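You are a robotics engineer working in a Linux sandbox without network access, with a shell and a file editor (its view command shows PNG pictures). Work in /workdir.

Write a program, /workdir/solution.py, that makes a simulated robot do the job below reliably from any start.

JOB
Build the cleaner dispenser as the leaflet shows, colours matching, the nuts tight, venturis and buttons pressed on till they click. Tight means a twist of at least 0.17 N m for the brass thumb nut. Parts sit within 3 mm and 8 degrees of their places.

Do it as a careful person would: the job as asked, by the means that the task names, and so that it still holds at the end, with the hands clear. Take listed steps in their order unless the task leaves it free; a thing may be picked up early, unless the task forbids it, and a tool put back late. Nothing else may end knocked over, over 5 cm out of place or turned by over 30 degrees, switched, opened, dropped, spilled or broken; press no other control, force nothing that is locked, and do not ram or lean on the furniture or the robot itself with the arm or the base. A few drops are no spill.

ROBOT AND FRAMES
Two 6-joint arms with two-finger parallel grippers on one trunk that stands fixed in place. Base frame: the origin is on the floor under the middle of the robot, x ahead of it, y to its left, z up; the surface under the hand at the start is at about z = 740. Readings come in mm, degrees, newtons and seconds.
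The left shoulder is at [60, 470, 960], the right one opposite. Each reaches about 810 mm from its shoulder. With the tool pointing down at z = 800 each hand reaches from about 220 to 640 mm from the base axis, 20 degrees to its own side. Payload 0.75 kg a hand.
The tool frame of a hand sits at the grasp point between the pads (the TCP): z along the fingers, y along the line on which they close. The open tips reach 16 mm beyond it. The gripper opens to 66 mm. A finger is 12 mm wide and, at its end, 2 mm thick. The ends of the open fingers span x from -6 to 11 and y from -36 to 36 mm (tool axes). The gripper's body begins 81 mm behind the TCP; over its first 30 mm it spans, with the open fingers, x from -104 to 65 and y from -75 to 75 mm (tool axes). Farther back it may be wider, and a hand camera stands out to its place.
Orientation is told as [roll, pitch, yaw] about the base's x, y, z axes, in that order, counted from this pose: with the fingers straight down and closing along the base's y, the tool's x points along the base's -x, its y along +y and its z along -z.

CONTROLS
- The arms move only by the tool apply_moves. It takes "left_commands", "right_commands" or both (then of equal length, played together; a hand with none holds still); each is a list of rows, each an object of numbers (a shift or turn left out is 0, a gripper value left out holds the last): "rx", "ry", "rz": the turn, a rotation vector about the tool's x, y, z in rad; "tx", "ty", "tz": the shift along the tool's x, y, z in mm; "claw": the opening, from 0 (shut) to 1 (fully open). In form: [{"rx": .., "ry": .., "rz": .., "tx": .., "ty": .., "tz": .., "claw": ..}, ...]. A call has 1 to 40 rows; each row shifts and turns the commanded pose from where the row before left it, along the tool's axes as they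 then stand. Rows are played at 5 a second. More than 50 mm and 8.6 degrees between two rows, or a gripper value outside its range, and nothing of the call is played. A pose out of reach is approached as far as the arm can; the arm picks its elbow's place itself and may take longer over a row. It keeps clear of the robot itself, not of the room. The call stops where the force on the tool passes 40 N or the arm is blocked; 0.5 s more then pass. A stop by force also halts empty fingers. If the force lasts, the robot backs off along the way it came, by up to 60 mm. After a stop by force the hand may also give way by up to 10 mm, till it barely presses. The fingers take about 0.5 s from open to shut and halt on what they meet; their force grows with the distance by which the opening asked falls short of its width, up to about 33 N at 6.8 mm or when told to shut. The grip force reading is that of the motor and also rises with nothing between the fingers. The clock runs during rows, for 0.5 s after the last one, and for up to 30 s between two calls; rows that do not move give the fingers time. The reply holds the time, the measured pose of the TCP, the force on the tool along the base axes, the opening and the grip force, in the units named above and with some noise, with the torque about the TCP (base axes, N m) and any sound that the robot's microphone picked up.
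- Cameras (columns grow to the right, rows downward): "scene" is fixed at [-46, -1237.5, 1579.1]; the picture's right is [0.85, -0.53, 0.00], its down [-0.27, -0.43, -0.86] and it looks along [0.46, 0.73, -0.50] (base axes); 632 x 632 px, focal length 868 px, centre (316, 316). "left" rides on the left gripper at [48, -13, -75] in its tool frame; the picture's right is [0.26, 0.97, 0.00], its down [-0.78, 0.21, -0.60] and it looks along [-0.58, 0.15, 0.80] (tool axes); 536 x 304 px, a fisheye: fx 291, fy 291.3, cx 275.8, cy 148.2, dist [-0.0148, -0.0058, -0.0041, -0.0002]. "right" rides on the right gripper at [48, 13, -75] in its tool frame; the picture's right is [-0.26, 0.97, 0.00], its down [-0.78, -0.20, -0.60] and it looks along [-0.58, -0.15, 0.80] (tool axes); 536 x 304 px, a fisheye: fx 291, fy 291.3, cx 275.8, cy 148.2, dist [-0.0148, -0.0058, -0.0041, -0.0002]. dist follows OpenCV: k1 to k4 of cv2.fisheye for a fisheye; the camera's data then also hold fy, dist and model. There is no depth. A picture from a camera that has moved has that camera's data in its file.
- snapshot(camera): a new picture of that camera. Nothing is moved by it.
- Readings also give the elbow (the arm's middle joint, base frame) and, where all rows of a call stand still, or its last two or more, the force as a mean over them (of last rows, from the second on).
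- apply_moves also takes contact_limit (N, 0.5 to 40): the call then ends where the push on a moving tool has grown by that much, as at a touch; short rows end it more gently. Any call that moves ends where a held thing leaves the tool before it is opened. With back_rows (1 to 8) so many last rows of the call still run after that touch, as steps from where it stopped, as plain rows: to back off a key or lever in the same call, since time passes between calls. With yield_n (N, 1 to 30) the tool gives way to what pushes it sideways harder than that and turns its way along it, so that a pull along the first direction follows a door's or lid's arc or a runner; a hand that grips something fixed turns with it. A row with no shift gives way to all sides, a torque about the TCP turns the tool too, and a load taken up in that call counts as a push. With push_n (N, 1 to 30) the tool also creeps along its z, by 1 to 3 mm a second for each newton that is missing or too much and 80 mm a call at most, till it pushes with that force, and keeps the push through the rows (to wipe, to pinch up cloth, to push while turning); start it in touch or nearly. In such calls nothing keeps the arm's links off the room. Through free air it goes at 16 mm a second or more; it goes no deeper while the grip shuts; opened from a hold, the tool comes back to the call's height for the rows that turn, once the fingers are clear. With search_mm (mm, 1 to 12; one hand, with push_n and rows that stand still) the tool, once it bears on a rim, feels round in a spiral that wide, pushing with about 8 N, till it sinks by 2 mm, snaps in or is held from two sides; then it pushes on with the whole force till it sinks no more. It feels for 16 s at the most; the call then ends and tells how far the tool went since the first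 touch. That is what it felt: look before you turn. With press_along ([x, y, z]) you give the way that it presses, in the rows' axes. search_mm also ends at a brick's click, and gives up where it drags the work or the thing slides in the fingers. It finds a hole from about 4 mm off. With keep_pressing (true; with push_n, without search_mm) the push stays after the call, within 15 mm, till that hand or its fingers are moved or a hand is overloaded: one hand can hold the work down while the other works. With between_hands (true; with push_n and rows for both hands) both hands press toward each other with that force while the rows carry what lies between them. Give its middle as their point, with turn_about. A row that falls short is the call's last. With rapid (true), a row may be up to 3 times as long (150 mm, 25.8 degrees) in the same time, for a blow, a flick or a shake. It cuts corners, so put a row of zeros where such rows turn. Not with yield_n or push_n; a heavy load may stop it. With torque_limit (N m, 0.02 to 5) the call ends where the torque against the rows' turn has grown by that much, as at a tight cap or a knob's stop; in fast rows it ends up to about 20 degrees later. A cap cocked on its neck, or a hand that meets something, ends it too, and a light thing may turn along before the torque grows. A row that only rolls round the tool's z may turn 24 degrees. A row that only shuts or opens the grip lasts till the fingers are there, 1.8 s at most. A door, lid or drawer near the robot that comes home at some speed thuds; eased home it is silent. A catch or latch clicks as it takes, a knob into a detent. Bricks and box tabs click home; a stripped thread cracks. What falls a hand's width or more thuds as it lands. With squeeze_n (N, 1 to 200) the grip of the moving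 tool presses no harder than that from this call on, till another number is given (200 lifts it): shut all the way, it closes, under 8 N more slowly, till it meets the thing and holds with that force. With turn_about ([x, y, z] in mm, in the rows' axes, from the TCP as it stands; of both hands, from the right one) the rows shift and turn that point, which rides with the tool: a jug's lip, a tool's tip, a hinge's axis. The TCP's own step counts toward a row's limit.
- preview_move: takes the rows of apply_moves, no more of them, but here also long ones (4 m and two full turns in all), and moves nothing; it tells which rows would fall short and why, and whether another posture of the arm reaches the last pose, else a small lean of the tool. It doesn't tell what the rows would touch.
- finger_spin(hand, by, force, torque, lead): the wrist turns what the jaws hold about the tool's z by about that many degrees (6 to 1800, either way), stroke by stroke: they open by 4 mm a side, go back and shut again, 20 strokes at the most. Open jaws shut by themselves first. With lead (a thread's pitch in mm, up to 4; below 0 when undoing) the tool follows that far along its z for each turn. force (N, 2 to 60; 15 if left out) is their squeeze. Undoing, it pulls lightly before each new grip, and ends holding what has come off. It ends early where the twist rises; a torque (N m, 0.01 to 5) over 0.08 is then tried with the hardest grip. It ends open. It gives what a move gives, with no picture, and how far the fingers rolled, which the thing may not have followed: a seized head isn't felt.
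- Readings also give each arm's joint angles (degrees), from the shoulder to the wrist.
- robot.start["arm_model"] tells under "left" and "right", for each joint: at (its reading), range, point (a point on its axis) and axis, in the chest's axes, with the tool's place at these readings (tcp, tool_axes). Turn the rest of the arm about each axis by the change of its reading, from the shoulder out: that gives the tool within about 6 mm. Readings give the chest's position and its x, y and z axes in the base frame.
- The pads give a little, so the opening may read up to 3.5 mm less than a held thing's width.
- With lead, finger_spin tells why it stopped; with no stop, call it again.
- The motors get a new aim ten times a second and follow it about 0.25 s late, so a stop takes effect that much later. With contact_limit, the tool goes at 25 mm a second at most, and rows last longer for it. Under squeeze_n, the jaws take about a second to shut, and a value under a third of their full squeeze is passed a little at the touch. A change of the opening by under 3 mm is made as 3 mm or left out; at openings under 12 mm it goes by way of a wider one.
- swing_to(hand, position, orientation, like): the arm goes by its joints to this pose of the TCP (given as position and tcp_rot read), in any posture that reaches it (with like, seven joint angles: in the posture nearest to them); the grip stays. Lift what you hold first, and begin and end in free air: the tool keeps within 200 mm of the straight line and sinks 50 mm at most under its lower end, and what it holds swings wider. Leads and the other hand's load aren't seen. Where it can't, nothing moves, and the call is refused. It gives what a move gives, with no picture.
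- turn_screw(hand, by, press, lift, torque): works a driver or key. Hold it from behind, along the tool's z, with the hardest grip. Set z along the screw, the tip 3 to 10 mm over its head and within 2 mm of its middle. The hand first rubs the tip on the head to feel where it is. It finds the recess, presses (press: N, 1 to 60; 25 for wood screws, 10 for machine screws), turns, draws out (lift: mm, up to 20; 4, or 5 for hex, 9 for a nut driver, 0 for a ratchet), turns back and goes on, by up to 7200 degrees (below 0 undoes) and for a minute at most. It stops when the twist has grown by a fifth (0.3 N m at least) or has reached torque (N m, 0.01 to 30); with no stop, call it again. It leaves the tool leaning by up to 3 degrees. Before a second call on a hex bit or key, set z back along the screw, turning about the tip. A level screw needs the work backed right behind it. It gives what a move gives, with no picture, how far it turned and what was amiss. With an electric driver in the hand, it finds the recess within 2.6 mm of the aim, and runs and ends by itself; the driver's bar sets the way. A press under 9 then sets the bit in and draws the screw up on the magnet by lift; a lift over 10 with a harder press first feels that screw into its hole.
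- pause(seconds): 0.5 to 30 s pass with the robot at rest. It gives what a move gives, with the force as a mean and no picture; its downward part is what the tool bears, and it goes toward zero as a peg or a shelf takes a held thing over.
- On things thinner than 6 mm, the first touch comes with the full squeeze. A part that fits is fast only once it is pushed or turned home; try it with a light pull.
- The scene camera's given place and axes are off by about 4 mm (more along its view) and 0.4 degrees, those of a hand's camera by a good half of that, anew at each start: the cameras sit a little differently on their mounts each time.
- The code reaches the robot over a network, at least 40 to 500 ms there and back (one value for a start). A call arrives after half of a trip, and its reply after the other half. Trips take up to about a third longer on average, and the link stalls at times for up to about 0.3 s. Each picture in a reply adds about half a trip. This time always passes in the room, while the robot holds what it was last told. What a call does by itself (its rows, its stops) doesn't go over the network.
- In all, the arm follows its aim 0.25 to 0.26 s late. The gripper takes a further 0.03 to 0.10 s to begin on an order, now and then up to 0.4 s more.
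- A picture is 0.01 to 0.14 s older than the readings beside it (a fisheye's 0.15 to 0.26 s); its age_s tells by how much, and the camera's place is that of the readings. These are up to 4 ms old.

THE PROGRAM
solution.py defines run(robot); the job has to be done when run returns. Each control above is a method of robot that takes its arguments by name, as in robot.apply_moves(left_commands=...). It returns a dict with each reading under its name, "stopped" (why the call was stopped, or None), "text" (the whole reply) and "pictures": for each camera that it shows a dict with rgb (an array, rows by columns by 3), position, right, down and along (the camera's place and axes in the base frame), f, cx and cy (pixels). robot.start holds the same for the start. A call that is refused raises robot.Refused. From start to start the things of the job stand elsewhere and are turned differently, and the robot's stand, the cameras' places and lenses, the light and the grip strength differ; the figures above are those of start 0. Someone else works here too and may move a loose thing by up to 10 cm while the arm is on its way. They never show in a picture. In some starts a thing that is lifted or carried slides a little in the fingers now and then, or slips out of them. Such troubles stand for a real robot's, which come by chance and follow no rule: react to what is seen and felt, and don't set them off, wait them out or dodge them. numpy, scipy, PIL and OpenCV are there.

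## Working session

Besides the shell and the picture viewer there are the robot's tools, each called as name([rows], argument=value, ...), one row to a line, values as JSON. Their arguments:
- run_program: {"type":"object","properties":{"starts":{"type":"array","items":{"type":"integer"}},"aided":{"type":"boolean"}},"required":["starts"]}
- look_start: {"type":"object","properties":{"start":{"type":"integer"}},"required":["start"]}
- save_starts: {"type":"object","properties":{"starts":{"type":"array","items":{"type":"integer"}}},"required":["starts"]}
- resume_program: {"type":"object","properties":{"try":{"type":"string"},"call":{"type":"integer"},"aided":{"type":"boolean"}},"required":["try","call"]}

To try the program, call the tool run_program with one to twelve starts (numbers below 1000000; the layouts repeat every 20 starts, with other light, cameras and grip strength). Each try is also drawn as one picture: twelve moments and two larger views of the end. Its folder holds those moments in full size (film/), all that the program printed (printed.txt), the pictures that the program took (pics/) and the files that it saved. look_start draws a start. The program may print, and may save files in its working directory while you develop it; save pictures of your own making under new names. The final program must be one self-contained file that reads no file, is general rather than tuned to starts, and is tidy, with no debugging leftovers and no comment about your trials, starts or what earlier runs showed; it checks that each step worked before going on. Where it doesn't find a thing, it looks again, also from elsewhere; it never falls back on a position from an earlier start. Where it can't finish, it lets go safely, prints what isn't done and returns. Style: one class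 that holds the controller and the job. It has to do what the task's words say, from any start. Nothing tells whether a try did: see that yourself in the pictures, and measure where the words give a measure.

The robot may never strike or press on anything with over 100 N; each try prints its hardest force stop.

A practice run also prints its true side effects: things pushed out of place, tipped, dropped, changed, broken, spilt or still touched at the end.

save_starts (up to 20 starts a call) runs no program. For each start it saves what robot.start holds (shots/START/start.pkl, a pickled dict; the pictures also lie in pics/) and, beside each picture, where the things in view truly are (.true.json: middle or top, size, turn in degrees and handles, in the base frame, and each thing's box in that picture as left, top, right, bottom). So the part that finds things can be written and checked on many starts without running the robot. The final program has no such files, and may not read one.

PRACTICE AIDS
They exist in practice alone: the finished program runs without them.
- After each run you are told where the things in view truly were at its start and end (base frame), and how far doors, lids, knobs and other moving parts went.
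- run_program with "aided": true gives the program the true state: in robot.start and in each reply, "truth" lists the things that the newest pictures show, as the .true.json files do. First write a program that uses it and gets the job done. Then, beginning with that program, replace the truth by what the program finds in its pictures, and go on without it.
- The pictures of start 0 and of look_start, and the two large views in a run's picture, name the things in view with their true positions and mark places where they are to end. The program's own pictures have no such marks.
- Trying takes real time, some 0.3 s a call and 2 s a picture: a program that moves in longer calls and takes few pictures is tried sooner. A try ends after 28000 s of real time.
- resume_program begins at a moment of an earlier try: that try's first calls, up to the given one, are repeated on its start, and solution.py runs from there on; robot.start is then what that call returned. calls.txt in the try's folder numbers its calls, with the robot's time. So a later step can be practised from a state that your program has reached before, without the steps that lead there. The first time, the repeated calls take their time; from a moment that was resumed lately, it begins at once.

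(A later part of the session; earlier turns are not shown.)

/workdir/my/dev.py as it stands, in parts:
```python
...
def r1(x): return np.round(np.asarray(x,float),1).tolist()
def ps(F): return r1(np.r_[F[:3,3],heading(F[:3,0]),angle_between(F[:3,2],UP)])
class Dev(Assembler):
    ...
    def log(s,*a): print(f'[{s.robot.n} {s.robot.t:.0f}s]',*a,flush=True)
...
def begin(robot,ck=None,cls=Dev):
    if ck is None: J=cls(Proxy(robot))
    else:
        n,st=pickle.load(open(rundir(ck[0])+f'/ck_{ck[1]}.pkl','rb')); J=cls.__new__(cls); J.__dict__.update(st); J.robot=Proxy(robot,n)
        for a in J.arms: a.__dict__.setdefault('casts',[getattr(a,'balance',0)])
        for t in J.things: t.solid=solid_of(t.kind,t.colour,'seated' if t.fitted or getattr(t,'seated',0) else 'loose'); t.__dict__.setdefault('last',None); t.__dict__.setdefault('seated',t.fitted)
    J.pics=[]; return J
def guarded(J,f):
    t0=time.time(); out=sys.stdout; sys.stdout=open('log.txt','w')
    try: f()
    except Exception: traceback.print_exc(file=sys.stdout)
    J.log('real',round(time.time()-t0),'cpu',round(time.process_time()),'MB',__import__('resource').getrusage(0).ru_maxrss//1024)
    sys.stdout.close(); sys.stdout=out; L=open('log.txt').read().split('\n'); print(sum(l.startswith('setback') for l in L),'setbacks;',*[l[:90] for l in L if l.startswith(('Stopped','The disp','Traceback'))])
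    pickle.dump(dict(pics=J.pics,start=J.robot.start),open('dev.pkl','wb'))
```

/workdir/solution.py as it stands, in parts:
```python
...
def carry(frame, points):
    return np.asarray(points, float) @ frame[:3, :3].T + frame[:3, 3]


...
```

```bash
cd /workdir; cat src/f_sense.py
```

```text
    # ------------------------------------------------------------ keeping track

    def known(self):
        return [thing for thing in self.things if thing.frame is not None]

    def place_of(self, thing):
        """The pose of a thing, or of the tool of an arm, in the base frame."""
        if thing is None:
            return np.eye(4)
        return self.tool(thing) if is_among(thing, self.arms) else self.place_of(thing.holder) @ thing.frame

    def slopes_of(self, thing):
        """How a thing or a tool moves in the base frame with each of the unknowns."""
        slopes = np.zeros((6, len(self.doubt)))
        if thing is None:
            return slopes
        own = slopes[:, thing.slot:]
        if is_among(thing, self.arms):
            _, axes, points = links(thing, thing.angles + thing.offsets)
            own[:, OFFSETS] = np.vstack([np.cross(points, axes).T, axes.T])
            own[:, STAND], own[:, PLAY] = adjoint(shift(*thing.shoulder)), adjoint(self.tool(thing))
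            return slopes
        own[:, :6] = adjoint(self.place_of(thing.holder) @ shift(*thing.frame[:3, 3]))
        return slopes + self.slopes_of(thing.holder)

    def camera(self, arm):
        return self.tool(arm) @ arm.mount

    def put_down(self, thing, holder, frame, spread, about=None):
        """Notes where a thing is on its holder, and how unsure that is (mm and degrees, about a point)."""
        thing.holder, thing.frame = holder, frame
        own = slice(thing.slot, thing.slot + 6)
        lever = adjoint(shift(*(np.zeros(3) if about is None else about - frame[:3, 3])))
        self.doubt[own] = self.doubt[:, own] = 0
        self.doubt[own, own] = lever @ variances(spread) @ lever.T

    def lose(self, thing):
        if thing.frame is not None:
            thing.last, thing.holder, thing.frame = self.place_of(thing)[:3, 3], None, None

    def loosen(self, thing, spread):
        own = slice(thing.slot, thing.slot + 6)
        self.doubt[own, own] += variances(spread)

    def correct(self, change):
        for arm in self.arms:
            own = change[arm.slot:]
            arm.offsets = arm.offsets + own[OFFSETS]
            arm.stand = shift(*arm.shoulder) @ twist_pose(own[STAND]) @ shift(*-arm.shoulder) @ arm.stand
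            arm.mount, arm.play = arm.mount @ twist_pose(own[MOUNT]), arm.play @ twist_pose(own[PLAY])
        for thing in self.known():
            own = change[thing.slot:]
            thing.frame = pose(turn(own[3:6]) @ thing.frame[:3, :3], thing.frame[:3, 3] + own[:3])

    def absorb(self, slopes, prior, result, keep_doubt=False):
        """Takes a fitted outline into the estimate of the arms and the things."""
        shared = self.doubt @ slopes.T
        self.correct(shared @ np.linalg.solve(prior, result.twist))
        if not keep_doubt:
            weight = np.linalg.solve(np.eye(6) + result.information @ prior, result.information)
            self.doubt -= shared @ weight @ shared.T
            self.doubt = (self.doubt + self.doubt.T) / 2

    # ------------------------------------------------------------ looking

    def look(self, arm):
        """A picture of the hand's camera, its fingers masked and its colours balanced on the table's."""
        view = make_view(self.call("snapshot", camera=arm.hand)["pictures"][arm.hand])
        view.arm, view.hidden = arm, finger_mask(view, inverse(arm.mount), arm.opening)
        view.balance = self.balance_of(view)
        view.paints = paints_in(view)
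        return view

    def balance_of(self, view):
        """How the table's tone in a picture differs from its own. What has not the usual hue is not taken for table."""
        pixels = np.mgrid[8:view.size[0] - 8:12, 8:view.size[1] - 8:12].reshape(2, -1).T.astype(float)
        ground = self.on_level(view, pixels, TABLE)
        bare = is_shown(view, pixels) & (render(view, self.bodies(view), pixels, UP)[1] < 0) & on_table(ground)
        tones = tone(colours_at(view.rgb, pixels))[bare] - tone(np.array(COLOURS["table"]))
        if len(tones) > 40:
            view.arm.casts.append(np.median(tones, 0))
        usual = np.median(view.arm.casts, 0)
        tones = tones[np.linalg.norm((tones - usual)[:, 1:], axis=1) < 0.08]
        return np.median(tones, 0) if len(tones) > 40 else usual

    def on_level(self, view, pixels, height):
        """Where the sight lines of pixels meet a level plane."""
        camera = self.camera(view.arm)
        lines = sight_lines(view, pixels) @ camera[:3, :3].T
        return camera[:3, 3] + lines * (camera[2, 3] - height) / np.maximum(-lines[..., 2:], 1e-3)

    def bodies(self, view):
        from_base = inverse(self.camera(view.arm))
        return [(thing.solid, from_base @ self.place_of(thing)) for thing in self.known()]

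    def sight_slopes(self, view, thing):
        """How a thing moves before the camera with each of the unknowns."""
        slopes = adjoint(inverse(self.camera(view.arm))) @ (self.slopes_of(thing) - self.slopes_of(view.arm))
        slopes[:, view.arm.slot:][:, MOUNT] -= np.eye(6)
        return slopes

    def match(self, view, thing):
        """Fits a thing's outline in a picture, near where it is thought to be."""
        number = [other is thing for other in self.known()].index(True)
        bodies, slopes = self.bodies(view), self.sight_slopes(view, thing)
        lever = adjoint(bodies[number][1] @ shift(*thing.solid.middle))
        prior = slopes @ self.doubt @ slopes.T + lever @ variances(PICTURE_NOISE) @ lever.T
        group = [number] + [k for k, other in enumerate(self.known()) if other.holder is thing and other.fitted]
        result = fit(view, bodies, group, self.camera(view.arm)[2, :3], prior)
        if result is None or result.surprise > 40:
            return None
        result.slopes, result.prior = slopes, prior
        result.moved = np.linalg.norm(np.linalg.solve(lever, result.twist) * [1, 1, 1, 200, 200, 200])
        return result

    def measure(self, view, thing, least=0.4, support=9):
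        """Learns from a thing's outline in a picture. Gives the fit, or None if it was not seen."""
        if thing is self.cover:
            least += 0.13  # its long edges fit anywhere along it
        for first in (True, False):
            result = self.match(view, thing)
            if result is None or result.quality < least or result.support < support:
                return None
            again = first and result.moved > 6
            self.absorb(result.slopes, result.prior, result, keep_doubt=again)
            if not again:
                return result

    def remeasure(self, view, thing, spread):
        """Measures a thing that may have shifted by about so much; it is taken to have only where that fits better."""
        stayed, doubt = self.match(view, thing), self.doubt.copy()
        self.loosen(thing, spread)
        shifted = self.match(view, thing)
        if shifted is None or shifted.quality < (1.15 * stayed.quality + 0.02 if stayed else 0.4):
            self.doubt = doubt
        return self.measure(view, thing)

    def measure_fingers(self, view):
        """Learns from the outline of both fingers how the camera sits on the hand."""
        def edges_at(move):
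            return finger_edges(view, move @ inverse(arm.mount), arm.opening)

        arm = view.arm
        slopes = np.zeros((6, len(self.doubt)))
        slopes[:, arm.slot:][:, MOUNT] = -np.eye(6)
        prior = slopes @ self.doubt @ slopes.T + variances([0.1] * 3 + [0.03] * 3)
        view.hidden = np.zeros_like(view.hidden)
        depths = np.outer((0, -1.5, 1.5, -3, 3), prior[2] / np.sqrt(prior[2, 2]))
        results = [fit_outline(view, edges_at, prior, depth) for depth in depths]
        result = max(filter(None, results), key=lambda result: result.quality, default=None)
        if result is not None and result.quality > 0.65:
            self.absorb(slopes, prior, result)
        view.hidden = finger_mask(view, inverse(arm.mount), arm.opening)

    # ------------------------------------------------------------ finding

    def spot_chassis(self, view):
        """Tries the chassis on each pair of its coloured labels or rings."""
        marks = {colour: [middle for _, middle in blobs_in(view.paints[colour] & ~view.hidden, 15)]
                 for _, colour, _ in CHANNELS}
        rows = (LABEL_ROW, PLATE_TOP), (VALVE_ROW, VALVE_TOP)
        from_base, guesses = inverse(self.camera(view.arm)), []
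        for (start, first, _), (end, second, _) in combinations(CHANNELS, 2):
            for ends, (row, height) in product(product(marks[first], marks[second]), rows):
                a, b = self.on_level(view, np.array(ends), TABLE + height)
                if abs(np.linalg.norm(b - a) / (end - start) - 1) < 0.2 and on_table(a):
                    frame = standing(*(a + b)[:2] / 2, heading(b - a)) @ shift(-(start + end) / 2, -row, 0)
                    mask = (silhouette(view, self.chassis.solid, from_base @ frame) > 0) & ~view.hidden
                    guesses.append(((mask & view.paints["steel"]).sum() / (mask.sum() + 1000), frame))
        before = self.chassis.frame, self.doubt.copy()
        for _, frame in sorted(guesses, key=lambda guess: -guess[0])[:3]:
            self.put_down(self.chassis, None, frame, [15, 15, 0.1, 0.05, 0.05, 5])
            if self.measure(view, self.chassis, 0.55, 80):
                return True
        self.chassis.frame, self.doubt = before
        return False

    def find_chassis(self, arm):
        """Finds the chassis afresh, looking first where it last was, or else straight ahead."""
        near = STRAIGHT_AHEAD if self.chassis.frame is None else carry(self.chassis.frame, [0, -20, 0])
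        first_looks = [(near, angles) for angles in ((0, 0), (10, 30), (10, -30))]
        for point, angles in first_looks + list(self.survey_spots(arm)):
            view = self.look_at(arm, point, 320, *angles)
            self.measure_fingers(view)
            if self.spot_chassis(view):
                return
        raise RuntimeError("the chassis is not to be seen")

    def covered(self, view, things, paint=None):
        from_base = inverse(self.camera(view.arm))
        return sum((silhouette(view, thing.solid, from_base @ self.place_of(thing), paint) for thing in things),
                   np.zeros(view.hidden.shape)) > 0

    def is_near(self, view, frame):
        return np.linalg.norm((frame - self.camera(view.arm))[:3, 3]) < 430

    def share_in_sight(self, view, thing, frame):
        return is_shown(view, project(view, carry(inverse(self.camera(view.arm)) @ frame, thing.solid.skin)), 0).mean()

    def lay_on_blob(self, view, thing, rest, blob, middle, unsure):
        """The pose in which a resting thing's silhouette best fills a patch of its colour, and how well (0 to 1)."""
        from_base = inverse(self.camera(view.arm))
        centre = carry(rest, thing.solid.middle)

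        def lay(pixel, yaw):
            x, y, _ = self.on_level(view, pixel, TABLE + centre[2])
            frame = standing(x, y, yaw) @ shift(-centre[0], -centre[1], 0) @ rest
            return frame, silhouette(view, thing.solid, from_base @ frame)

        frame, mask = lay(middle, 45)
        if not (0.3 < blob.sum() / (mask.sum() + 1) < 3 and on_table(frame[:3, 3]) and self.is_near(view, frame)):
            return None, 0.0
        evidence = np.where(blob, 1, np.where(unsure, 0, -1)).astype(np.float32)
        period = 180 if thing.kind in ("cover", "rack") else 360
        yaws = [0] if thing.kind in ROUND_KINDS and abs(rest[2, 2]) > 0.5 else np.arange(0, period, period / 24)
        for step in (period / 72, period / 216, 0):
            tries = [best_overlap(evidence, lay(middle, yaw)[1]) + (yaw,) for yaw in yaws]
            move, _, yaw = max(tries, key=lambda one: one[1])
            middle, yaws = middle + move, [yaw] if len(yaws) == 1 else yaw + step * np.arange(-1, 2)
        frame, mask = lay(middle, yaw)
        shown = (mask > 0) & (blob | ~unsure)
        whole = min(1.0, self.share_in_sight(view, thing, frame) / 0.8, shown.sum() / (0.6 * mask.sum() + 1))
        return frame, whole * (shown & blob).sum() / (shown | blob).sum()

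    def spot_parts(self, view):
        """Looks for the missing things in the patches of their colours that nothing known accounts for."""
        brink = grown(np.pad(view.hidden[1:-1, 1:-1], 1, constant_values=True), 2)
        state = "tumbled" if self.upset else "loose"
        for colour in dict.fromkeys(thing.colour for thing in self.things[1:] if thing.frame is None):
            paint, known = paint_of(colour), self.known()
            taken = view.hidden | grown(self.covered(view, known, paint), 3)
            unsure = taken | self.covered(view, known) | sum(view.paints[name] for name in [*HUES, colour]).astype(bool)
            rivals = {thing.kind: solid_of(thing.kind, thing.colour, state) for thing in self.things[1:]
                      if thing.colour == colour or paint_of(thing.colour) == paint != "plain"}
            for blob, middle in blobs_in(view.paints[colour] & ~taken, 40):
                guesses = []
                for kind, solid in rivals.items():
                    if kind in ROUND_KINDS and (blob & brink).any():
                        continue
                    like = SimpleNamespace(kind=kind, solid=solid)
                    for rest in [shift(0, 0, 3 * (kind == "tip"))] + self.upset * TUMBLED.get(kind, []):
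                        frame, overlap = self.lay_on_blob(view, like, rest, blob, middle, unsure)
                        if overlap > 0.55:
                            guesses.append((overlap * self.try_pose(view, like, frame)[0], frame, kind))
                if guesses:
                    _, frame, kind = max(guesses, key=lambda guess: guess[0])
                    self.adopt(view, kind, paint, frame)

    def supports(self):
        return [thing for thing in (self.chassis, self.rack, self.cover) if thing.frame is not None]

    def is_buried(self, thing, frame):
        """Whether a part on the table would be under the chassis, the cover or the rack."""
        for support in self.supports() if thing.kind in PERCHES else ():
            off = carry(inverse(self.place_of(support)) @ frame, thing.solid.middle) - support.solid.centre[0]
            if (np.abs(off) < support.solid.half[0])[:2].all():
                return not (support is self.rack and thing.kind == "tip" and is_upright(frame))
        return False

    def spot_perched(self, view, thing):
        """Looks for a missing part on top of the chassis, the cover or the rack, where it may lie any way."""
        area, paint = self.covered(view, self.supports()) & ~view.hidden, paint_of(thing.colour)
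        others = [other for other in self.known() if paint != "plain" or not is_among(other, self.supports())]
        taken = view.hidden | grown(self.covered(view, others, paint), 2)
        patches = standing_out(view, area & ~taken) if paint == "plain" else view.paints[thing.colour]
        like, tries = SimpleNamespace(kind=thing.kind, solid=solid_of(thing.kind, thing.colour, "tumbled")), []
        for blob, middle in blobs_in(patches & ~taken, 120):
            for height, degrees in product((22, 42), PERCHES[thing.kind]) if area[blob].mean() > 0.3 else ():
                rest = lying(degrees, height) @ shift(*-like.solid.middle)
                frame, overlap = self.lay_on_blob(view, like, rest, blob, middle, taken)
                if overlap > 0.35:
                    tries.append(self.try_pose(view, like, frame))
        if tries:
            eye, dice = self.camera(view.arm)[:3, 3], np.random.default_rng(0)
            for choice in range(PERCH_TRIES, 0, -1):
                tries.sort(key=lambda one: -one[0])
                _, frame = tries[dice.integers(min(len(tries), 1 + choice // 12))]
                tries.append(self.try_pose(view, like, jolted(like, frame, eye, dice)))
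            _, frame = max(tries, key=lambda one: one[0])
            if is_perched(like, frame):
                self.accept(view, thing, frame, 0.62)

    def try_pose(self, view, thing, frame):
        """How well a thing near a pose fits the picture's edges and how many it explains; and the pose that fits."""
        camera = self.camera(view.arm)
        lever = adjoint(inverse(camera) @ shift(*carry(frame, thing.solid.middle)))
        prior = lever @ variances(resting_spread(thing, frame)) @ lever.T
        result = fit(view, [(thing.solid, inverse(camera) @ frame)] + self.bodies(view), [0], camera[2, :3], prior)
        if result is None:
            return 0.0, frame
        score = result.quality * result.support ** (0.75 * self.upset)
        return score, camera @ twist_pose(result.twist) @ inverse(camera) @ frame

    def adopt(self, view, kind, paint, frame):
        """Takes what was seen for a missing thing of its kind; the rack is known by the tips in it."""
        if kind == "rack":
            around = grown(silhouette(view, self.rack.solid, inverse(self.camera(view.arm)) @ frame), 4)
            if not any((view.paints[tip] & around).sum() > 20 for _, _, tip in CHANNELS):
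                return
        for thing in self.things:
            if thing.frame is None and thing.kind == kind and paint_of(thing.colour) == paint:
                return None if self.is_buried(thing, frame) else self.accept(view, thing, frame, 0.5)

    def accept(self, view, thing, frame, least):
        """Notes where a missing thing is, if its outline fits there well enough."""
        thing.solid = solid_of(thing.kind, thing.colour, "loose" if is_upright(frame) else "tumbled")
        self.put_down(thing, None, frame, resting_spread(thing, frame), carry(frame, thing.solid.middle))
        if not self.measure(view, thing, least):
            thing.frame = None

    def share_shown(self, view, thing):
        """The share of a thing's place in a picture that has its colour; not a number if too little is in sight."""
        others = [other for other in self.known() if not is_among(other, (thing, thing.holder, self.rack))]
        due = self.covered(view, [thing])
        free = due & ~view.hidden & ~self.covered(view, [] if thing.holder is view.arm else others)
        return view.paints[thing.colour][free].mean() if free.sum() > max(50, 0.4 * due.sum()) else np.nan

    def review(self, view, *measured, needed=False):
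        """Forgets the loose things that are gone, measures the given ones and looks for those that are missing."""
        for thing in self.known():
            if thing.holder is None and thing is not self.chassis and self.is_near(view, thing.frame):
                if self.share_in_sight(view, thing, thing.frame) > 0.7 and self.share_shown(view, thing) < 0.2:
                    self.lose(thing)
        for thing in measured:
            if thing.frame is not None and not self.measure(view, thing) and needed:
                self.lose(thing)
        self.spot_parts(view)

    def look_at(self, arm, point, distance, *angles):
        tool = viewpoint(arm, np.asarray(point, float), distance, *angles)
        self.travel(arm, tool, None if arm.held else FULL_OPENING)
        return self.look(arm)

    def survey_spots(self, arm):
        """Points of the table to look at, and how to turn the hand; later rounds look from elsewhere."""
        for angles in ((0, 0), (15, 35), (15, -35)):
            for x, y in TABLE_SIDES[arm.hand] + [(330, 0), (520, 0), (280, 250 * arm.side)] * any(angles):
                yield (x, y, TABLE), angles

    def calibrate(self, arm, views):
        """Learns from the chassis and the fingers how an arm and its camera truly stand."""
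        self.take_turn(arm)
        for distance, tilt, swerve, spin in views:
            view = self.look_at(arm, carry(self.chassis.frame, 20 * UP), distance, tilt, swerve * arm.side, spin)
            self.measure_fingers(view)
            if not self.measure(view, self.chassis, 0.5, 60) and not self.spot_chassis(view):
                self.find_chassis(arm)

    def survey(self, arm, wanted, at_least=0):
        """Looks over an arm's side of the table till the wanted things are found."""
        for number, (point, angles) in enumerate(self.survey_spots(arm)):
            if number >= at_least and all(thing.frame is not None for thing in wanted):
                return
            self.upset |= number > 10
            on_the_table = [thing for thing in self.known() if thing.holder is None]
            self.review(self.look_at(arm, point, 280, *angles), *on_the_table)
```

```bash
cd /workdir; cat > my/clumsy2.py <<'EOF'
import sys; sys.path.insert(0,'/workdir/my')
from drops import *
class Percher(Clumsy):
    def offer(s,arm,seat):
        key=(arm.held.kind,round(seat[0,3]/10))
        if key not in s._done:
            s._done+=(key,)
            if s.rng.random()<.17 and key[0]!='cover': s._drop=s.rng.uniform(.5,.95)
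        return Dev.offer(s,arm,seat)
    def spot_perched(s,view,t):
        super().spot_perched(view,t); s.log('PERCHED?',t.kind,t.colour,t.frame is not None and ps(t.frame),'pic',len(s.pics)-1)
        if t.frame is not None:
            c=carry(t.frame,t.solid.middle); w=min(s.robot.truth or [dict(centre=[0,0,0],name='-')],key=lambda w:np.linalg.norm(c-w['centre'])); s.log('   mid',r1(c),'truth',w['name'],w['centre'],w.get('tilt'))
    def confirm(s,arm,t):
        b=t.frame is not None; super().confirm(arm,t)
        if b: s.log('CONFIRM',t.frame is not None and ps(t.frame))
def run(robot):
    J=begin(robot,cls=Percher); J.verbose=2; J.rng=np.random.default_rng(int(robot.start['left_position'][0]*10+robot.start['right_position'][2]*1000))
    guarded(J,J.build)
EOF
cp my/clumsy2.py solution.py
```

```text
(no output)
```

run_program(starts=[401,409,402,403,404,406], aided=true)

```text
start 401: the program ran to its end; ended at 565 s after 277 calls; force stops 0; side effects: none; picture: runs/065_start401/film.png
truly, at the start (base frame, mm): dispenser chassis middle [553.0, 7.0, 771.0], turned -82.0 degrees; red piston middle [579.0, 262.0, 770.0], turned 108.0 degrees; yellow metering tip middle [675.0, 242.0, 758.0], turned 82.0 degrees; return spring middle [362.0, -127.0, 751.0], turned 126.0 degrees; blue piston middle [625.0, 341.0, 770.0], turned 87.0 degrees; purple metering tip middle [686.0, 321.0, 758.0], turned 82.0 degrees; return spring middle [407.0, -221.0, 751.0], turned 72.0 degrees; green piston middle [531.0, 212.0, 770.0], turned 94.0 degrees; orange metering tip middle [681.0, 282.0, 758.0], turned 82.0 degrees; return spring middle [514.0, -250.0, 751.0], turned 118.0 degrees; valve cover middle [669.0, -335.0, 747.0],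 turned -90.0 degrees; venturi middle [368.0, 140.0, 756.0], turned -84.0 degrees; red push button middle [545.0, -371.0, 749.0], turned 91.0 degrees; venturi middle [428.0, 199.0, 756.0], turned -94.0 degrees; blue push button middle [410.0, -171.0, 749.0], turned 115.0 degrees; venturi middle [402.0, 318.0, 756.0], turned -126.0 degrees
truly, at the end (base frame, mm): dispenser chassis middle [284.0, -3.0, 771.0], turned -92.0 degrees; red piston middle [579.0, 262.0, 770.0], turned 108.0 degrees; yellow metering tip middle [675.0, 242.0, 758.0], turned 82.0 degrees; return spring middle [344.0, -211.0, 751.0], turned 126.0 degrees; blue piston middle [625.0, 341.0, 770.0], turned 87.0 degrees; purple metering tip middle [686.0, 321.0, 758.0], turned 82.0 degrees; return spring middle [407.0, -221.0, 751.0], turned 72.0 degrees; green piston middle [531.0, 212.0, 770.0], turned 94.0 degrees; orange metering tip middle [681.0, 282.0, 758.0], turned 82.0 degrees; return spring middle [514.0, -250.0, 751.0], turned 118.0 degrees; valve cover middle [669.0, -335.0, 747.0], turned -90.0 degrees; venturi middle [316.0, 179.0, 756.0], turned -90.0 degrees; red push button middle [545.0, -371.0, 749.0], turned 91.0 degrees; venturi middle [428.0, 199.0, 756.0], turned -94.0 degrees; blue push button middle [435.0, -286.0, 749.0], turned 101.0 degrees; venturi middle [268.0, 53.0, 772.0], turned -110.0 degrees
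8 setbacks; Stopped: no way to move the venturi. Not done: white venturi, white venturi, white venturi

start 409: the program ran to its end; ended at 3791 s after 2094 calls; force stops 0; side effects: none; picture: runs/065_start409/film.png
truly, at the start (base frame, mm): dispenser chassis middle [568.0, -96.0, 771.0], turned -73.0 degrees; red piston middle [564.0, 173.0, 770.0], turned 95.0 degrees; yellow metering tip middle [646.0, 155.0, 758.0], turned 85.0 degrees; return spring middle [327.0, -268.0, 751.0], turned 123.0 degrees; blue piston middle [515.0, 143.0, 770.0], turned 70.0 degrees; purple metering tip middle [653.0, 234.0, 758.0], turned 85.0 degrees; return spring middle [412.0, -360.0, 751.0], turned 55.0 degrees; green piston middle [570.0, 106.0, 770.0], turned 94.0 degrees; orange metering tip middle [650.0, 194.0, 758.0], turned 85.0 degrees; return spring middle [459.0, -480.0, 751.0], turned 102.0 degrees; valve cover middle [704.0, -457.0, 747.0], turned -92.0 degrees; venturi middle [382.0, 6.0, 756.0], turned -112.0 degrees; red push button middle [596.0, -447.0, 749.0], turned 85.0 degrees; venturi middle [378.0, 72.0, 756.0], turned -88.0 degrees; blue push button middle [502.0, -293.0, 749.0], turned 69.0 degrees; venturi middle [480.0, 201.0, 756.0], turned -110.0 degrees
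truly, at the end (base frame, mm): dispenser chassis middle [300.0, -19.0, 771.0], turned -91.0 degrees; red piston middle [346.0, 41.0, 790.0], turned 58.0 degrees; yellow metering tip middle [290.0, 41.0, 785.0], turned -11.0 degrees; return spring middle [346.0, -27.0, 797.0], turned 131.0 degrees; blue piston middle [345.0, -27.0, 790.0], turned 43.0 degrees; purple metering tip middle [289.0, -26.0, 785.0], turned 167.0 degrees; return spring middle [344.0, -95.0, 797.0], turned -150.0 degrees; green piston middle [344.0, -95.0, 790.0], turned -9.0 degrees; orange metering tip middle [289.0, -95.0, 785.0], turned -161.0 degrees; return spring middle [346.0, 40.0, 797.0], turned 161.0 degrees; valve cover middle [345.0, -27.0, 778.0], turned -91.0 degrees; venturi middle [283.0, 42.0, 764.0], turned -91.0 degrees; red push button middle [346.0, 41.0, 817.0], turned 143.0 degrees; venturi middle [283.0, -26.0, 764.0], turned -91.0 degrees; blue push button middle [458.0, -64.0, 749.0], turned 148.0 degrees; venturi middle [282.0, -94.0, 764.0], turned -90.0 degrees
17 setbacks; Stopped: the button does not enter its place. Not done: blue button, green button

start 402: the program ran to its end; ended at 1505 s after 809 calls; force stops 0; side effects: none; picture: runs/065_start402/film.png
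truly, at the start (base frame, mm): dispenser chassis middle [536.0, -5.0, 771.0], turned -82.0 degrees; red piston middle [642.0, 192.0, 770.0], turned 104.0 degrees; yellow metering tip middle [713.0, 230.0, 758.0], turned 102.0 degrees; return spring middle [527.0, -314.0, 751.0], turned 80.0 degrees; blue piston middle [537.0, 278.0, 770.0], turned 98.0 degrees; purple metering tip middle [696.0, 308.0, 758.0], turned 102.0 degrees; return spring middle [539.0, -191.0, 751.0], turned 102.0 degrees; green piston middle [536.0, 180.0, 770.0], turned 72.0 degrees; orange metering tip middle [705.0, 269.0, 758.0], turned 102.0 degrees; return spring middle [381.0, -267.0, 751.0], turned 109.0 degrees; valve cover middle [666.0, -344.0, 747.0], turned -93.0 degrees; venturi middle [421.0, 204.0, 756.0], turned -74.0 degrees; red push button middle [526.0, -405.0, 749.0], turned 90.0 degrees; venturi middle [373.0, 147.0, 756.0], turned -101.0 degrees; blue push button middle [600.0, -231.0, 749.0], turned 84.0 degrees; venturi middle [401.0, 294.0, 756.0], turned -111.0 degrees
truly, at the end (base frame, mm): dispenser chassis middle [293.0, -7.0, 771.0], turned -91.0 degrees; red piston middle [642.0, 192.0, 770.0], turned 104.0 degrees; yellow metering tip middle [713.0, 230.0, 758.0], turned 102.0 degrees; return spring middle [527.0, -314.0, 751.0], turned 80.0 degrees; blue piston middle [537.0, 278.0, 770.0], turned 98.0 degrees; purple metering tip middle [696.0, 308.0, 758.0], turned 102.0 degrees; return spring middle [539.0, -191.0, 751.0], turned 102.0 degrees; green piston middle [536.0, 180.0, 770.0], turned 72.0 degrees; orange metering tip middle [705.0, 269.0, 758.0], turned 102.0 degrees; return spring middle [381.0, -267.0, 751.0], turned 109.0 degrees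; valve cover middle [666.0, -344.0, 747.0], turned -93.0 degrees; venturi middle [276.0, 53.0, 764.0], turned -91.0 degrees; red push button middle [526.0, -405.0, 749.0], turned 90.0 degrees; venturi middle [281.0, 12.0, 763.0], turned 79.0 degrees; blue push button middle [600.0, -231.0, 749.0], turned 84.0 degrees; venturi middle [276.0, -15.0, 764.0], turned -91.0 degrees
9 setbacks; Stopped: a venturi is not to be found. Not done: white venturi, yellow tip, purple tip, or

start 403: the program ran to its end; ended at 1484 s after 758 calls; force stops 0; side effects: none; picture: runs/065_start403/film.png
truly, at the start (base frame, mm): dispenser chassis middle [559.0, -23.0, 771.0], turned -70.0 degrees; red piston middle [657.0, 205.0, 770.0], turned 93.0 degrees; yellow metering tip middle [664.0, 255.0, 758.0], turned 85.0 degrees; return spring middle [328.0, -165.0, 751.0], turned 70.0 degrees; blue piston middle [581.0, 347.0, 770.0], turned 62.0 degrees; purple metering tip middle [671.0, 335.0, 758.0], turned 85.0 degrees; return spring middle [440.0, -266.0, 751.0], turned 118.0 degrees; green piston middle [597.0, 188.0, 770.0], turned 109.0 degrees; orange metering tip middle [667.0, 295.0, 758.0], turned 85.0 degrees; return spring middle [389.0, -317.0, 751.0], turned 100.0 degrees; valve cover middle [684.0, -375.0, 747.0], turned -78.0 degrees; venturi middle [359.0, 124.0, 756.0], turned -83.0 degrees; red push button middle [593.0, -397.0, 749.0], turned 84.0 degrees; venturi middle [358.0, 209.0, 756.0], turned -114.0 degrees; blue push button middle [537.0, -251.0, 749.0], turned 96.0 degrees; venturi middle [515.0, 208.0, 756.0], turned -97.0 degrees
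truly, at the end (base frame, mm): dispenser chassis middle [290.0, -4.0, 771.0], turned -91.0 degrees; red piston middle [657.0, 205.0, 770.0], turned 93.0 degrees; yellow metering tip middle [281.0, 55.0, 785.0], turned 39.0 degrees; return spring middle [365.0, -228.0, 751.0], turned 70.0 degrees; blue piston middle [581.0, 347.0, 770.0], turned 62.0 degrees; purple metering tip middle [279.0, -12.0, 785.0], turned 92.0 degrees; return spring middle [440.0, -266.0, 751.0], turned 118.0 degrees; green piston middle [597.0, 188.0, 770.0], turned 109.0 degrees; orange metering tip middle [262.0, -34.0, 755.0], turned -51.0 degrees; return spring middle [389.0, -317.0, 751.0], turned 100.0 degrees; valve cover middle [684.0, -375.0, 747.0], turned -78.0 degrees; venturi middle [271.0, -80.0, 764.0], turned -90.0 degrees; red push button middle [593.0, -397.0, 749.0], turned 84.0 degrees; venturi middle [274.0, 56.0, 764.0], turned -91.0 degrees; blue push button middle [537.0, -251.0, 749.0], turned 96.0 degrees; venturi middle [272.0, -12.0, 764.0], turned -91.0 degrees
9 setbacks; Stopped: no way to move the tip. Not done: orange tip, red piston, blue piston, green pist

start 404: the program ran to its end; ended at 2157 s after 1086 calls; force stops 0; side effects: none; picture: runs/065_start404/film.png
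truly, at the start (base frame, mm): dispenser chassis middle [520.0, -13.0, 771.0], turned -81.0 degrees; red piston middle [558.0, 241.0, 770.0], turned 121.0 degrees; yellow metering tip middle [705.0, 256.0, 758.0], turned 99.0 degrees; return spring middle [463.0, -244.0, 751.0], turned 70.0 degrees; blue piston middle [611.0, 349.0, 770.0], turned 93.0 degrees; purple metering tip middle [693.0, 335.0, 758.0], turned 99.0 degrees; return spring middle [376.0, -225.0, 751.0], turned 54.0 degrees; green piston middle [618.0, 216.0, 770.0], turned 65.0 degrees; orange metering tip middle [699.0, 296.0, 758.0], turned 99.0 degrees; return spring middle [384.0, -339.0, 751.0], turned 129.0 degrees; valve cover middle [693.0, -371.0, 747.0], turned -82.0 degrees; venturi middle [359.0, 134.0, 756.0], turned -51.0 degrees; red push button middle [510.0, -384.0, 749.0], turned 101.0 degrees; venturi middle [462.0, 236.0, 756.0], turned -111.0 degrees; blue push button middle [597.0, -285.0, 749.0], turned 76.0 degrees; venturi middle [503.0, 306.0, 756.0], turned -84.0 degrees
truly, at the end (base frame, mm): dispenser chassis middle [288.0, -15.0, 771.0], turned -89.0 degrees; red piston middle [333.0, 47.0, 790.0], turned 92.0 degrees; yellow metering tip middle [276.0, 45.0, 785.0], turned 40.0 degrees; purple metering tip middle [277.0, -23.0, 785.0], turned 25.0 degrees; orange metering tip middle [278.0, -91.0, 785.0], turned 39.0 degrees; valve cover middle [333.0, -21.0, 778.0], turned -89.0 degrees; venturi middle [272.0, -91.0, 764.0], turned -88.0 degrees; red push button middle [333.0, 47.0, 817.0], turned 139.0 degrees; venturi middle [270.0, 45.0, 764.0], turned -89.0 degrees; blue push button middle [333.0, -21.0, 817.0], turned 119.0 degrees; venturi middle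 [271.0, -23.0, 764.0], turned -89.0 degrees; green push button middle [335.0, -90.0, 817.0], turned 104.0 degrees; brass thumb nut middle [332.0, 88.0, 793.0], turned 108.0 degrees; brass thumb nut middle [335.0, -132.0, 793.0], turned 52.0 degrees
3 setbacks; The dispenser is built.

start 406: the program ran to its end; ended at 2905 s after 1700 calls; force stops 0; side effects: none; picture: runs/065_start406/film.png
truly, at the start (base frame, mm): dispenser chassis middle [544.0, -44.0, 771.0], turned -85.0 degrees; red piston middle [520.0, 175.0, 770.0], turned 81.0 degrees; yellow metering tip middle [670.0, 199.0, 758.0], turned 85.0 degrees; return spring middle [479.0, -269.0, 751.0], turned 83.0 degrees; blue piston middle [615.0, 355.0, 770.0], turned 112.0 degrees; purple metering tip middle [676.0, 279.0, 758.0], turned 85.0 degrees; return spring middle [430.0, -248.0, 751.0], turned 82.0 degrees; green piston middle [657.0, 138.0, 770.0], turned 88.0 degrees; orange metering tip middle [673.0, 239.0, 758.0], turned 85.0 degrees; return spring middle [379.0, -248.0, 751.0], turned 120.0 degrees; valve cover middle [667.0, -353.0, 747.0], turned -85.0 degrees; venturi middle [405.0, 175.0, 756.0], turned -58.0 degrees; red push button middle [527.0, -363.0, 749.0], turned 93.0 degrees; venturi middle [461.0, 239.0, 756.0], turned -92.0 degrees; blue push button middle [565.0, -251.0, 749.0], turned 96.0 degrees; venturi middle [449.0, 338.0, 756.0], turned -69.0 degrees
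truly, at the end (base frame, mm): dispenser chassis middle [286.0, -8.0, 771.0], turned -92.0 degrees; yellow metering tip middle [277.0, 52.0, 785.0], turned 38.0 degrees; return spring middle [329.0, -85.0, 797.0], turned 168.0 degrees; purple metering tip middle [275.0, -16.0, 785.0], turned 39.0 degrees; return spring middle [333.0, 51.0, 797.0], turned 110.0 degrees; green piston middle [329.0, -86.0, 790.0], turned 56.0 degrees; orange metering tip middle [273.0, -84.0, 785.0], turned 24.0 degrees; return spring middle [331.0, -18.0, 797.0], turned 148.0 degrees; valve cover middle [332.0, -17.0, 778.0], turned -92.0 degrees; venturi middle [266.0, -84.0, 764.0], turned -91.0 degrees; red push button middle [334.0, 51.0, 817.0], turned 136.0 degrees; venturi middle [270.0, 52.0, 764.0], turned -92.0 degrees; blue push button middle [331.0, -17.0, 817.0], turned 125.0 degrees; venturi middle [268.0, -16.0, 764.0], turned -91.0 degrees; brass thumb nut middle [334.0, 93.0, 793.0], turned 104.0 degrees; brass thumb nut middle [328.0, -127.0, 793.0], turned 77.0 degrees
10 setbacks; Stopped: a button is not to be found. Not done: green button
```

```bash
cd /workdir; for s in 401 402 403; do echo == $s; grep -nE "DROP|PERCHED|mid |CONFIRM|setback|FOUND|make_handy|Stopped|seek" runs/065_start$s/log.txt | cut -c1-200 | head -36; done
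```

```text
== 401
126:[223 380s] DROP venturi white 16/20 [279.0, 56.8, 821.5]
127:setback: the held thing left the tool
130:[226 384s] seek venturi white [276.9, 55.2, 797.5]
132:[228 388s] PERCHED? venturi white [275.2, 65.9, 760.4, -109.7, 52.4] pic 45
133:[228 388s]    mid [271.5, 53.4, 772.3] truth venturi [268.0, 53.0, 772.0] 52
138:[232 404s] CONFIRM [275.8, 65.9, 760.3, -110.2, 52.4]
139:[232 404s] make_handy venturi [275.8, 65.9, 760.3, -110.2, 52.4]
141:setback: no way to move the venturi
143:[233 410s] seek venturi white [275.8, 65.9, 760.3]
145:[235 413s] PERCHED? venturi white [273.7, 70.7, 764.8, -116.5, 57.1] pic 48
146:[235 413s]    mid [269.8, 57.4, 775.9] truth venturi [268.0, 53.0, 772.0] 52
151:[239 428s] CONFIRM [276.0, 66.6, 761.2, -114.0, 54.9]
152:[239 428s] make_handy venturi [276.0, 66.6, 761.2, -114.0, 54.9]
154:setback: no way to move the venturi
156:[240 435s] seek venturi white [276.0, 66.6, 761.2]
158:[242 438s] PERCHED? venturi white [273.8, 71.4, 765.8, -118.3, 57.1] pic 51
159:[242 438s]    mid [269.7, 58.2, 776.9] truth venturi [268.0, 53.0, 772.0] 52
164:[246 453s] CONFIRM [276.2, 66.7, 761.3, -114.9, 55.1]
165:[246 453s] make_handy venturi [276.2, 66.7, 761.3, -114.9, 55.1]
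167:setback: no way to move the venturi
169:[247 460s] seek venturi white [276.2, 66.7, 761.3]
171:[249 463s] PERCHED? venturi white [274.7, 69.4, 763.7, -116.0, 54.9] pic 54
172:[249 463s]    mid [270.8, 56.5, 775.3] truth venturi [268.0, 53.0, 772.0] 52
177:[253 478s] CONFIRM [276.1, 66.4, 761.0, -112.9, 53.6]
178:[253 478s] make_handy venturi [276.1, 66.4, 761.0, -112.9, 53.6]
180:setback: no way to move the venturi
182:[254 485s] seek venturi white [276.1, 66.4, 761.0]
184:[256 489s] PERCHED? venturi white [273.4, 71.5, 765.2, -116.7, 56.9] pic 57
185:[256 489s]    mid [269.4, 58.3, 776.2] truth venturi [268.0, 53.0, 772.0] 52
190:[260 504s] CONFIRM [276.1, 66.6, 761.1, -114.1, 54.7]
191:[260 504s] make_handy venturi [276.1, 66.6, 761.1, -114.1, 54.7]
193:setback: no way to move the venturi
195:[261 511s] seek venturi white [276.1, 66.6, 761.1]
197:[263 514s] PERCHED? venturi white [273.7, 71.0, 764.4, -116.2, 57.2] pic 60
198:[263 514s]    mid [269.8, 57.7, 775.4] truth venturi [268.0, 53.0, 772.0] 52
203:[267 530s] CONFIRM [276.0, 66.5, 760.9, -113.2, 54.0]
== 402
87:[137 255s] DROP venturi white 12/20 [290.1, 76.4, 850.4]
88:setback: the held thing left the tool
91:[139 258s] seek venturi white [290.1, 74.2, 827.1]
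93:[141 262s] FOUND venturi white [316.9, 154.9, 740.0, -92.5, 0.0] pic 31 truth ('venturi', [313.0, 154.0, 756.0], 0)
96:[143 266s] FOUND venturi white [316.8, 154.5, 740.0, -92.5, 0.0] pic 32 truth ('venturi', [313.0, 154.0, 756.0], 0)
119:[175 307s] make_handy venturi [316.8, 154.5, 740.0, -92.5, 0.0]
160:[238 398s] DROP venturi white 13/20 [278.3, -81.9, 854.1]
161:setback: the held thing left the tool
164:[240 401s] seek venturi white [276.4, -85.3, 831.3]
165:[243 410s] PERCHED? venturi white False pic 43
167:[245 414s] PERCHED? venturi white False pic 44
169:[247 424s] PERCHED? venturi white False pic 45
172:setback: a venturi is not to be found
174:[321 563s] seek venturi white [276.4, -85.3, 831.3]
175:[324 570s] PERCHED? venturi white False pic 82
177:[326 573s] PERCHED? venturi white False pic 83
179:[328 582s] PERCHED? venturi white False pic 84
182:setback: a venturi is not to be found
184:[402 719s] seek venturi white [276.4, -85.3, 831.3]
185:[405 726s] PERCHED? venturi white False pic 121
187:[407 729s] PERCHED? venturi white False pic 122
189:[409 740s] PERCHED? venturi white False pic 123
192:setback: a venturi is not to be found
194:[483 879s] seek venturi white [276.4, -85.3, 831.3]
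195:[486 886s] PERCHED? venturi white False pic 160
197:[488 890s] PERCHED? venturi white False pic 161
198:[490 901s] PERCHED? venturi white False pic 162
201:setback: a venturi is not to be found
203:[564 1034s] seek venturi white [276.4, -85.3, 831.3]
204:[567 1041s] PERCHED? venturi white False pic 199
206:[569 1045s] PERCHED? venturi white False pic 200
207:[571 1055s] PERCHED? venturi white False pic 201
210:setback: a venturi is not to be found
212:[645 1189s] seek venturi white [276.4, -85.3, 831.3]
213:[648 1196s] PERCHED? venturi white False pic 238
215:[650 1200s] PERCHED? venturi white False pic 239
== 403
204:[336 566s] DROP tip purple 18/24 [315.6, 28.8, 826.6]
205:setback: the held thing left the tool
208:[339 571s] seek tip purple [317.2, 26.9, 795.7]
209:[341 574s] PERCHED? tip purple False pic 54
211:[343 578s] FOUND tip purple [438.6, 68.2, 747.3, -179.0, 89.5] pic 55 truth ('purple metering tip', [425.0, 66.0, 748.0], 90)
214:[345 582s] FOUND tip purple [438.8, 68.0, 747.2, 3.1, 90.6] pic 56 truth ('purple metering tip', [425.0, 66.0, 748.0], 90)
215:[345 582s] make_handy tip [438.8, 68.0, 747.2, 3.1, 90.6]
228:[364 615s] seek tip purple [446.8, 148.8, 740.0]
230:[366 621s] FOUND tip purple [449.6, 146.9, 747.4, -116.9, 89.9] pic 59 truth ('purple metering tip', [445.0, 131.0, 748.0], 90)
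233:[368 625s] FOUND tip purple [450.3, 146.5, 747.4, -117.4, 89.9] pic 60 truth ('purple metering tip', [445.0, 131.0, 748.0], 90)
234:[368 625s] make_handy tip [450.3, 146.5, 747.4, -117.4, 89.9]
247:[387 656s] seek tip purple [441.6, 131.4, 740.0]
249:[389 662s] FOUND tip purple [441.5, 134.2, 740.8, 0.0, 0.0] pic 63 truth ('purple metering tip', [445.0, 131.0, 755.0], 0)
252:[391 666s] FOUND tip purple [441.1, 134.8, 741.2, 0.0, 0.0] pic 64 truth ('purple metering tip', [445.0, 131.0, 755.0], 0)
276:[427 723s] DROP tip orange 25/28 [269.5, -80.1, 839.5]
277:setback: the held thing left the tool
280:[430 728s] seek tip orange [268.0, -79.7, 802.6]
282:[433 738s] PERCHED? tip orange False pic 69
284:[435 745s] PERCHED? tip orange False pic 70
286:[437 751s] PERCHED? tip orange False pic 71
289:setback: a tip is not to be found
291:[511 894s] seek tip orange [268.0, -79.7, 802.6]
293:[514 901s] PERCHED? tip orange False pic 108
295:[516 908s] PERCHED? tip orange False pic 109
297:[518 915s] PERCHED? tip orange [248.4, -43.1, 751.6, 125.6, 86.1] pic 110
298:[518 915s]    mid [260.3, -33.2, 752.6] truth orange metering tip [262.0, -34.0, 755.0] 90
303:[522 927s] CONFIRM [246.4, -44.0, 754.8, 124.3, 85.8]
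304:[522 927s] make_handy tip [246.4, -44.0, 754.8, 124.3, 85.8]
306:setback: no way to move the tip
308:[523 938s] seek tip orange [246.4, -44.0, 754.8]
310:[525 941s] PERCHED? tip orange False pic 113
312:[527 948s] PERCHED? tip orange [249.8, -36.6, 749.2, -0.2, 41.1] pic 114
313:[527 948s]    mid [260.0, -36.4, 760.8] truth orange metering tip [262.0, -34.0, 755.0] 90
318:[531 959s] CONFIRM [246.0, -37.4, 738.0, 3.0, 37.7]
321:[533 963s] PERCHED? tip orange False pic 117
322:[535 970s] PERCHED? tip orange False pic 118
```

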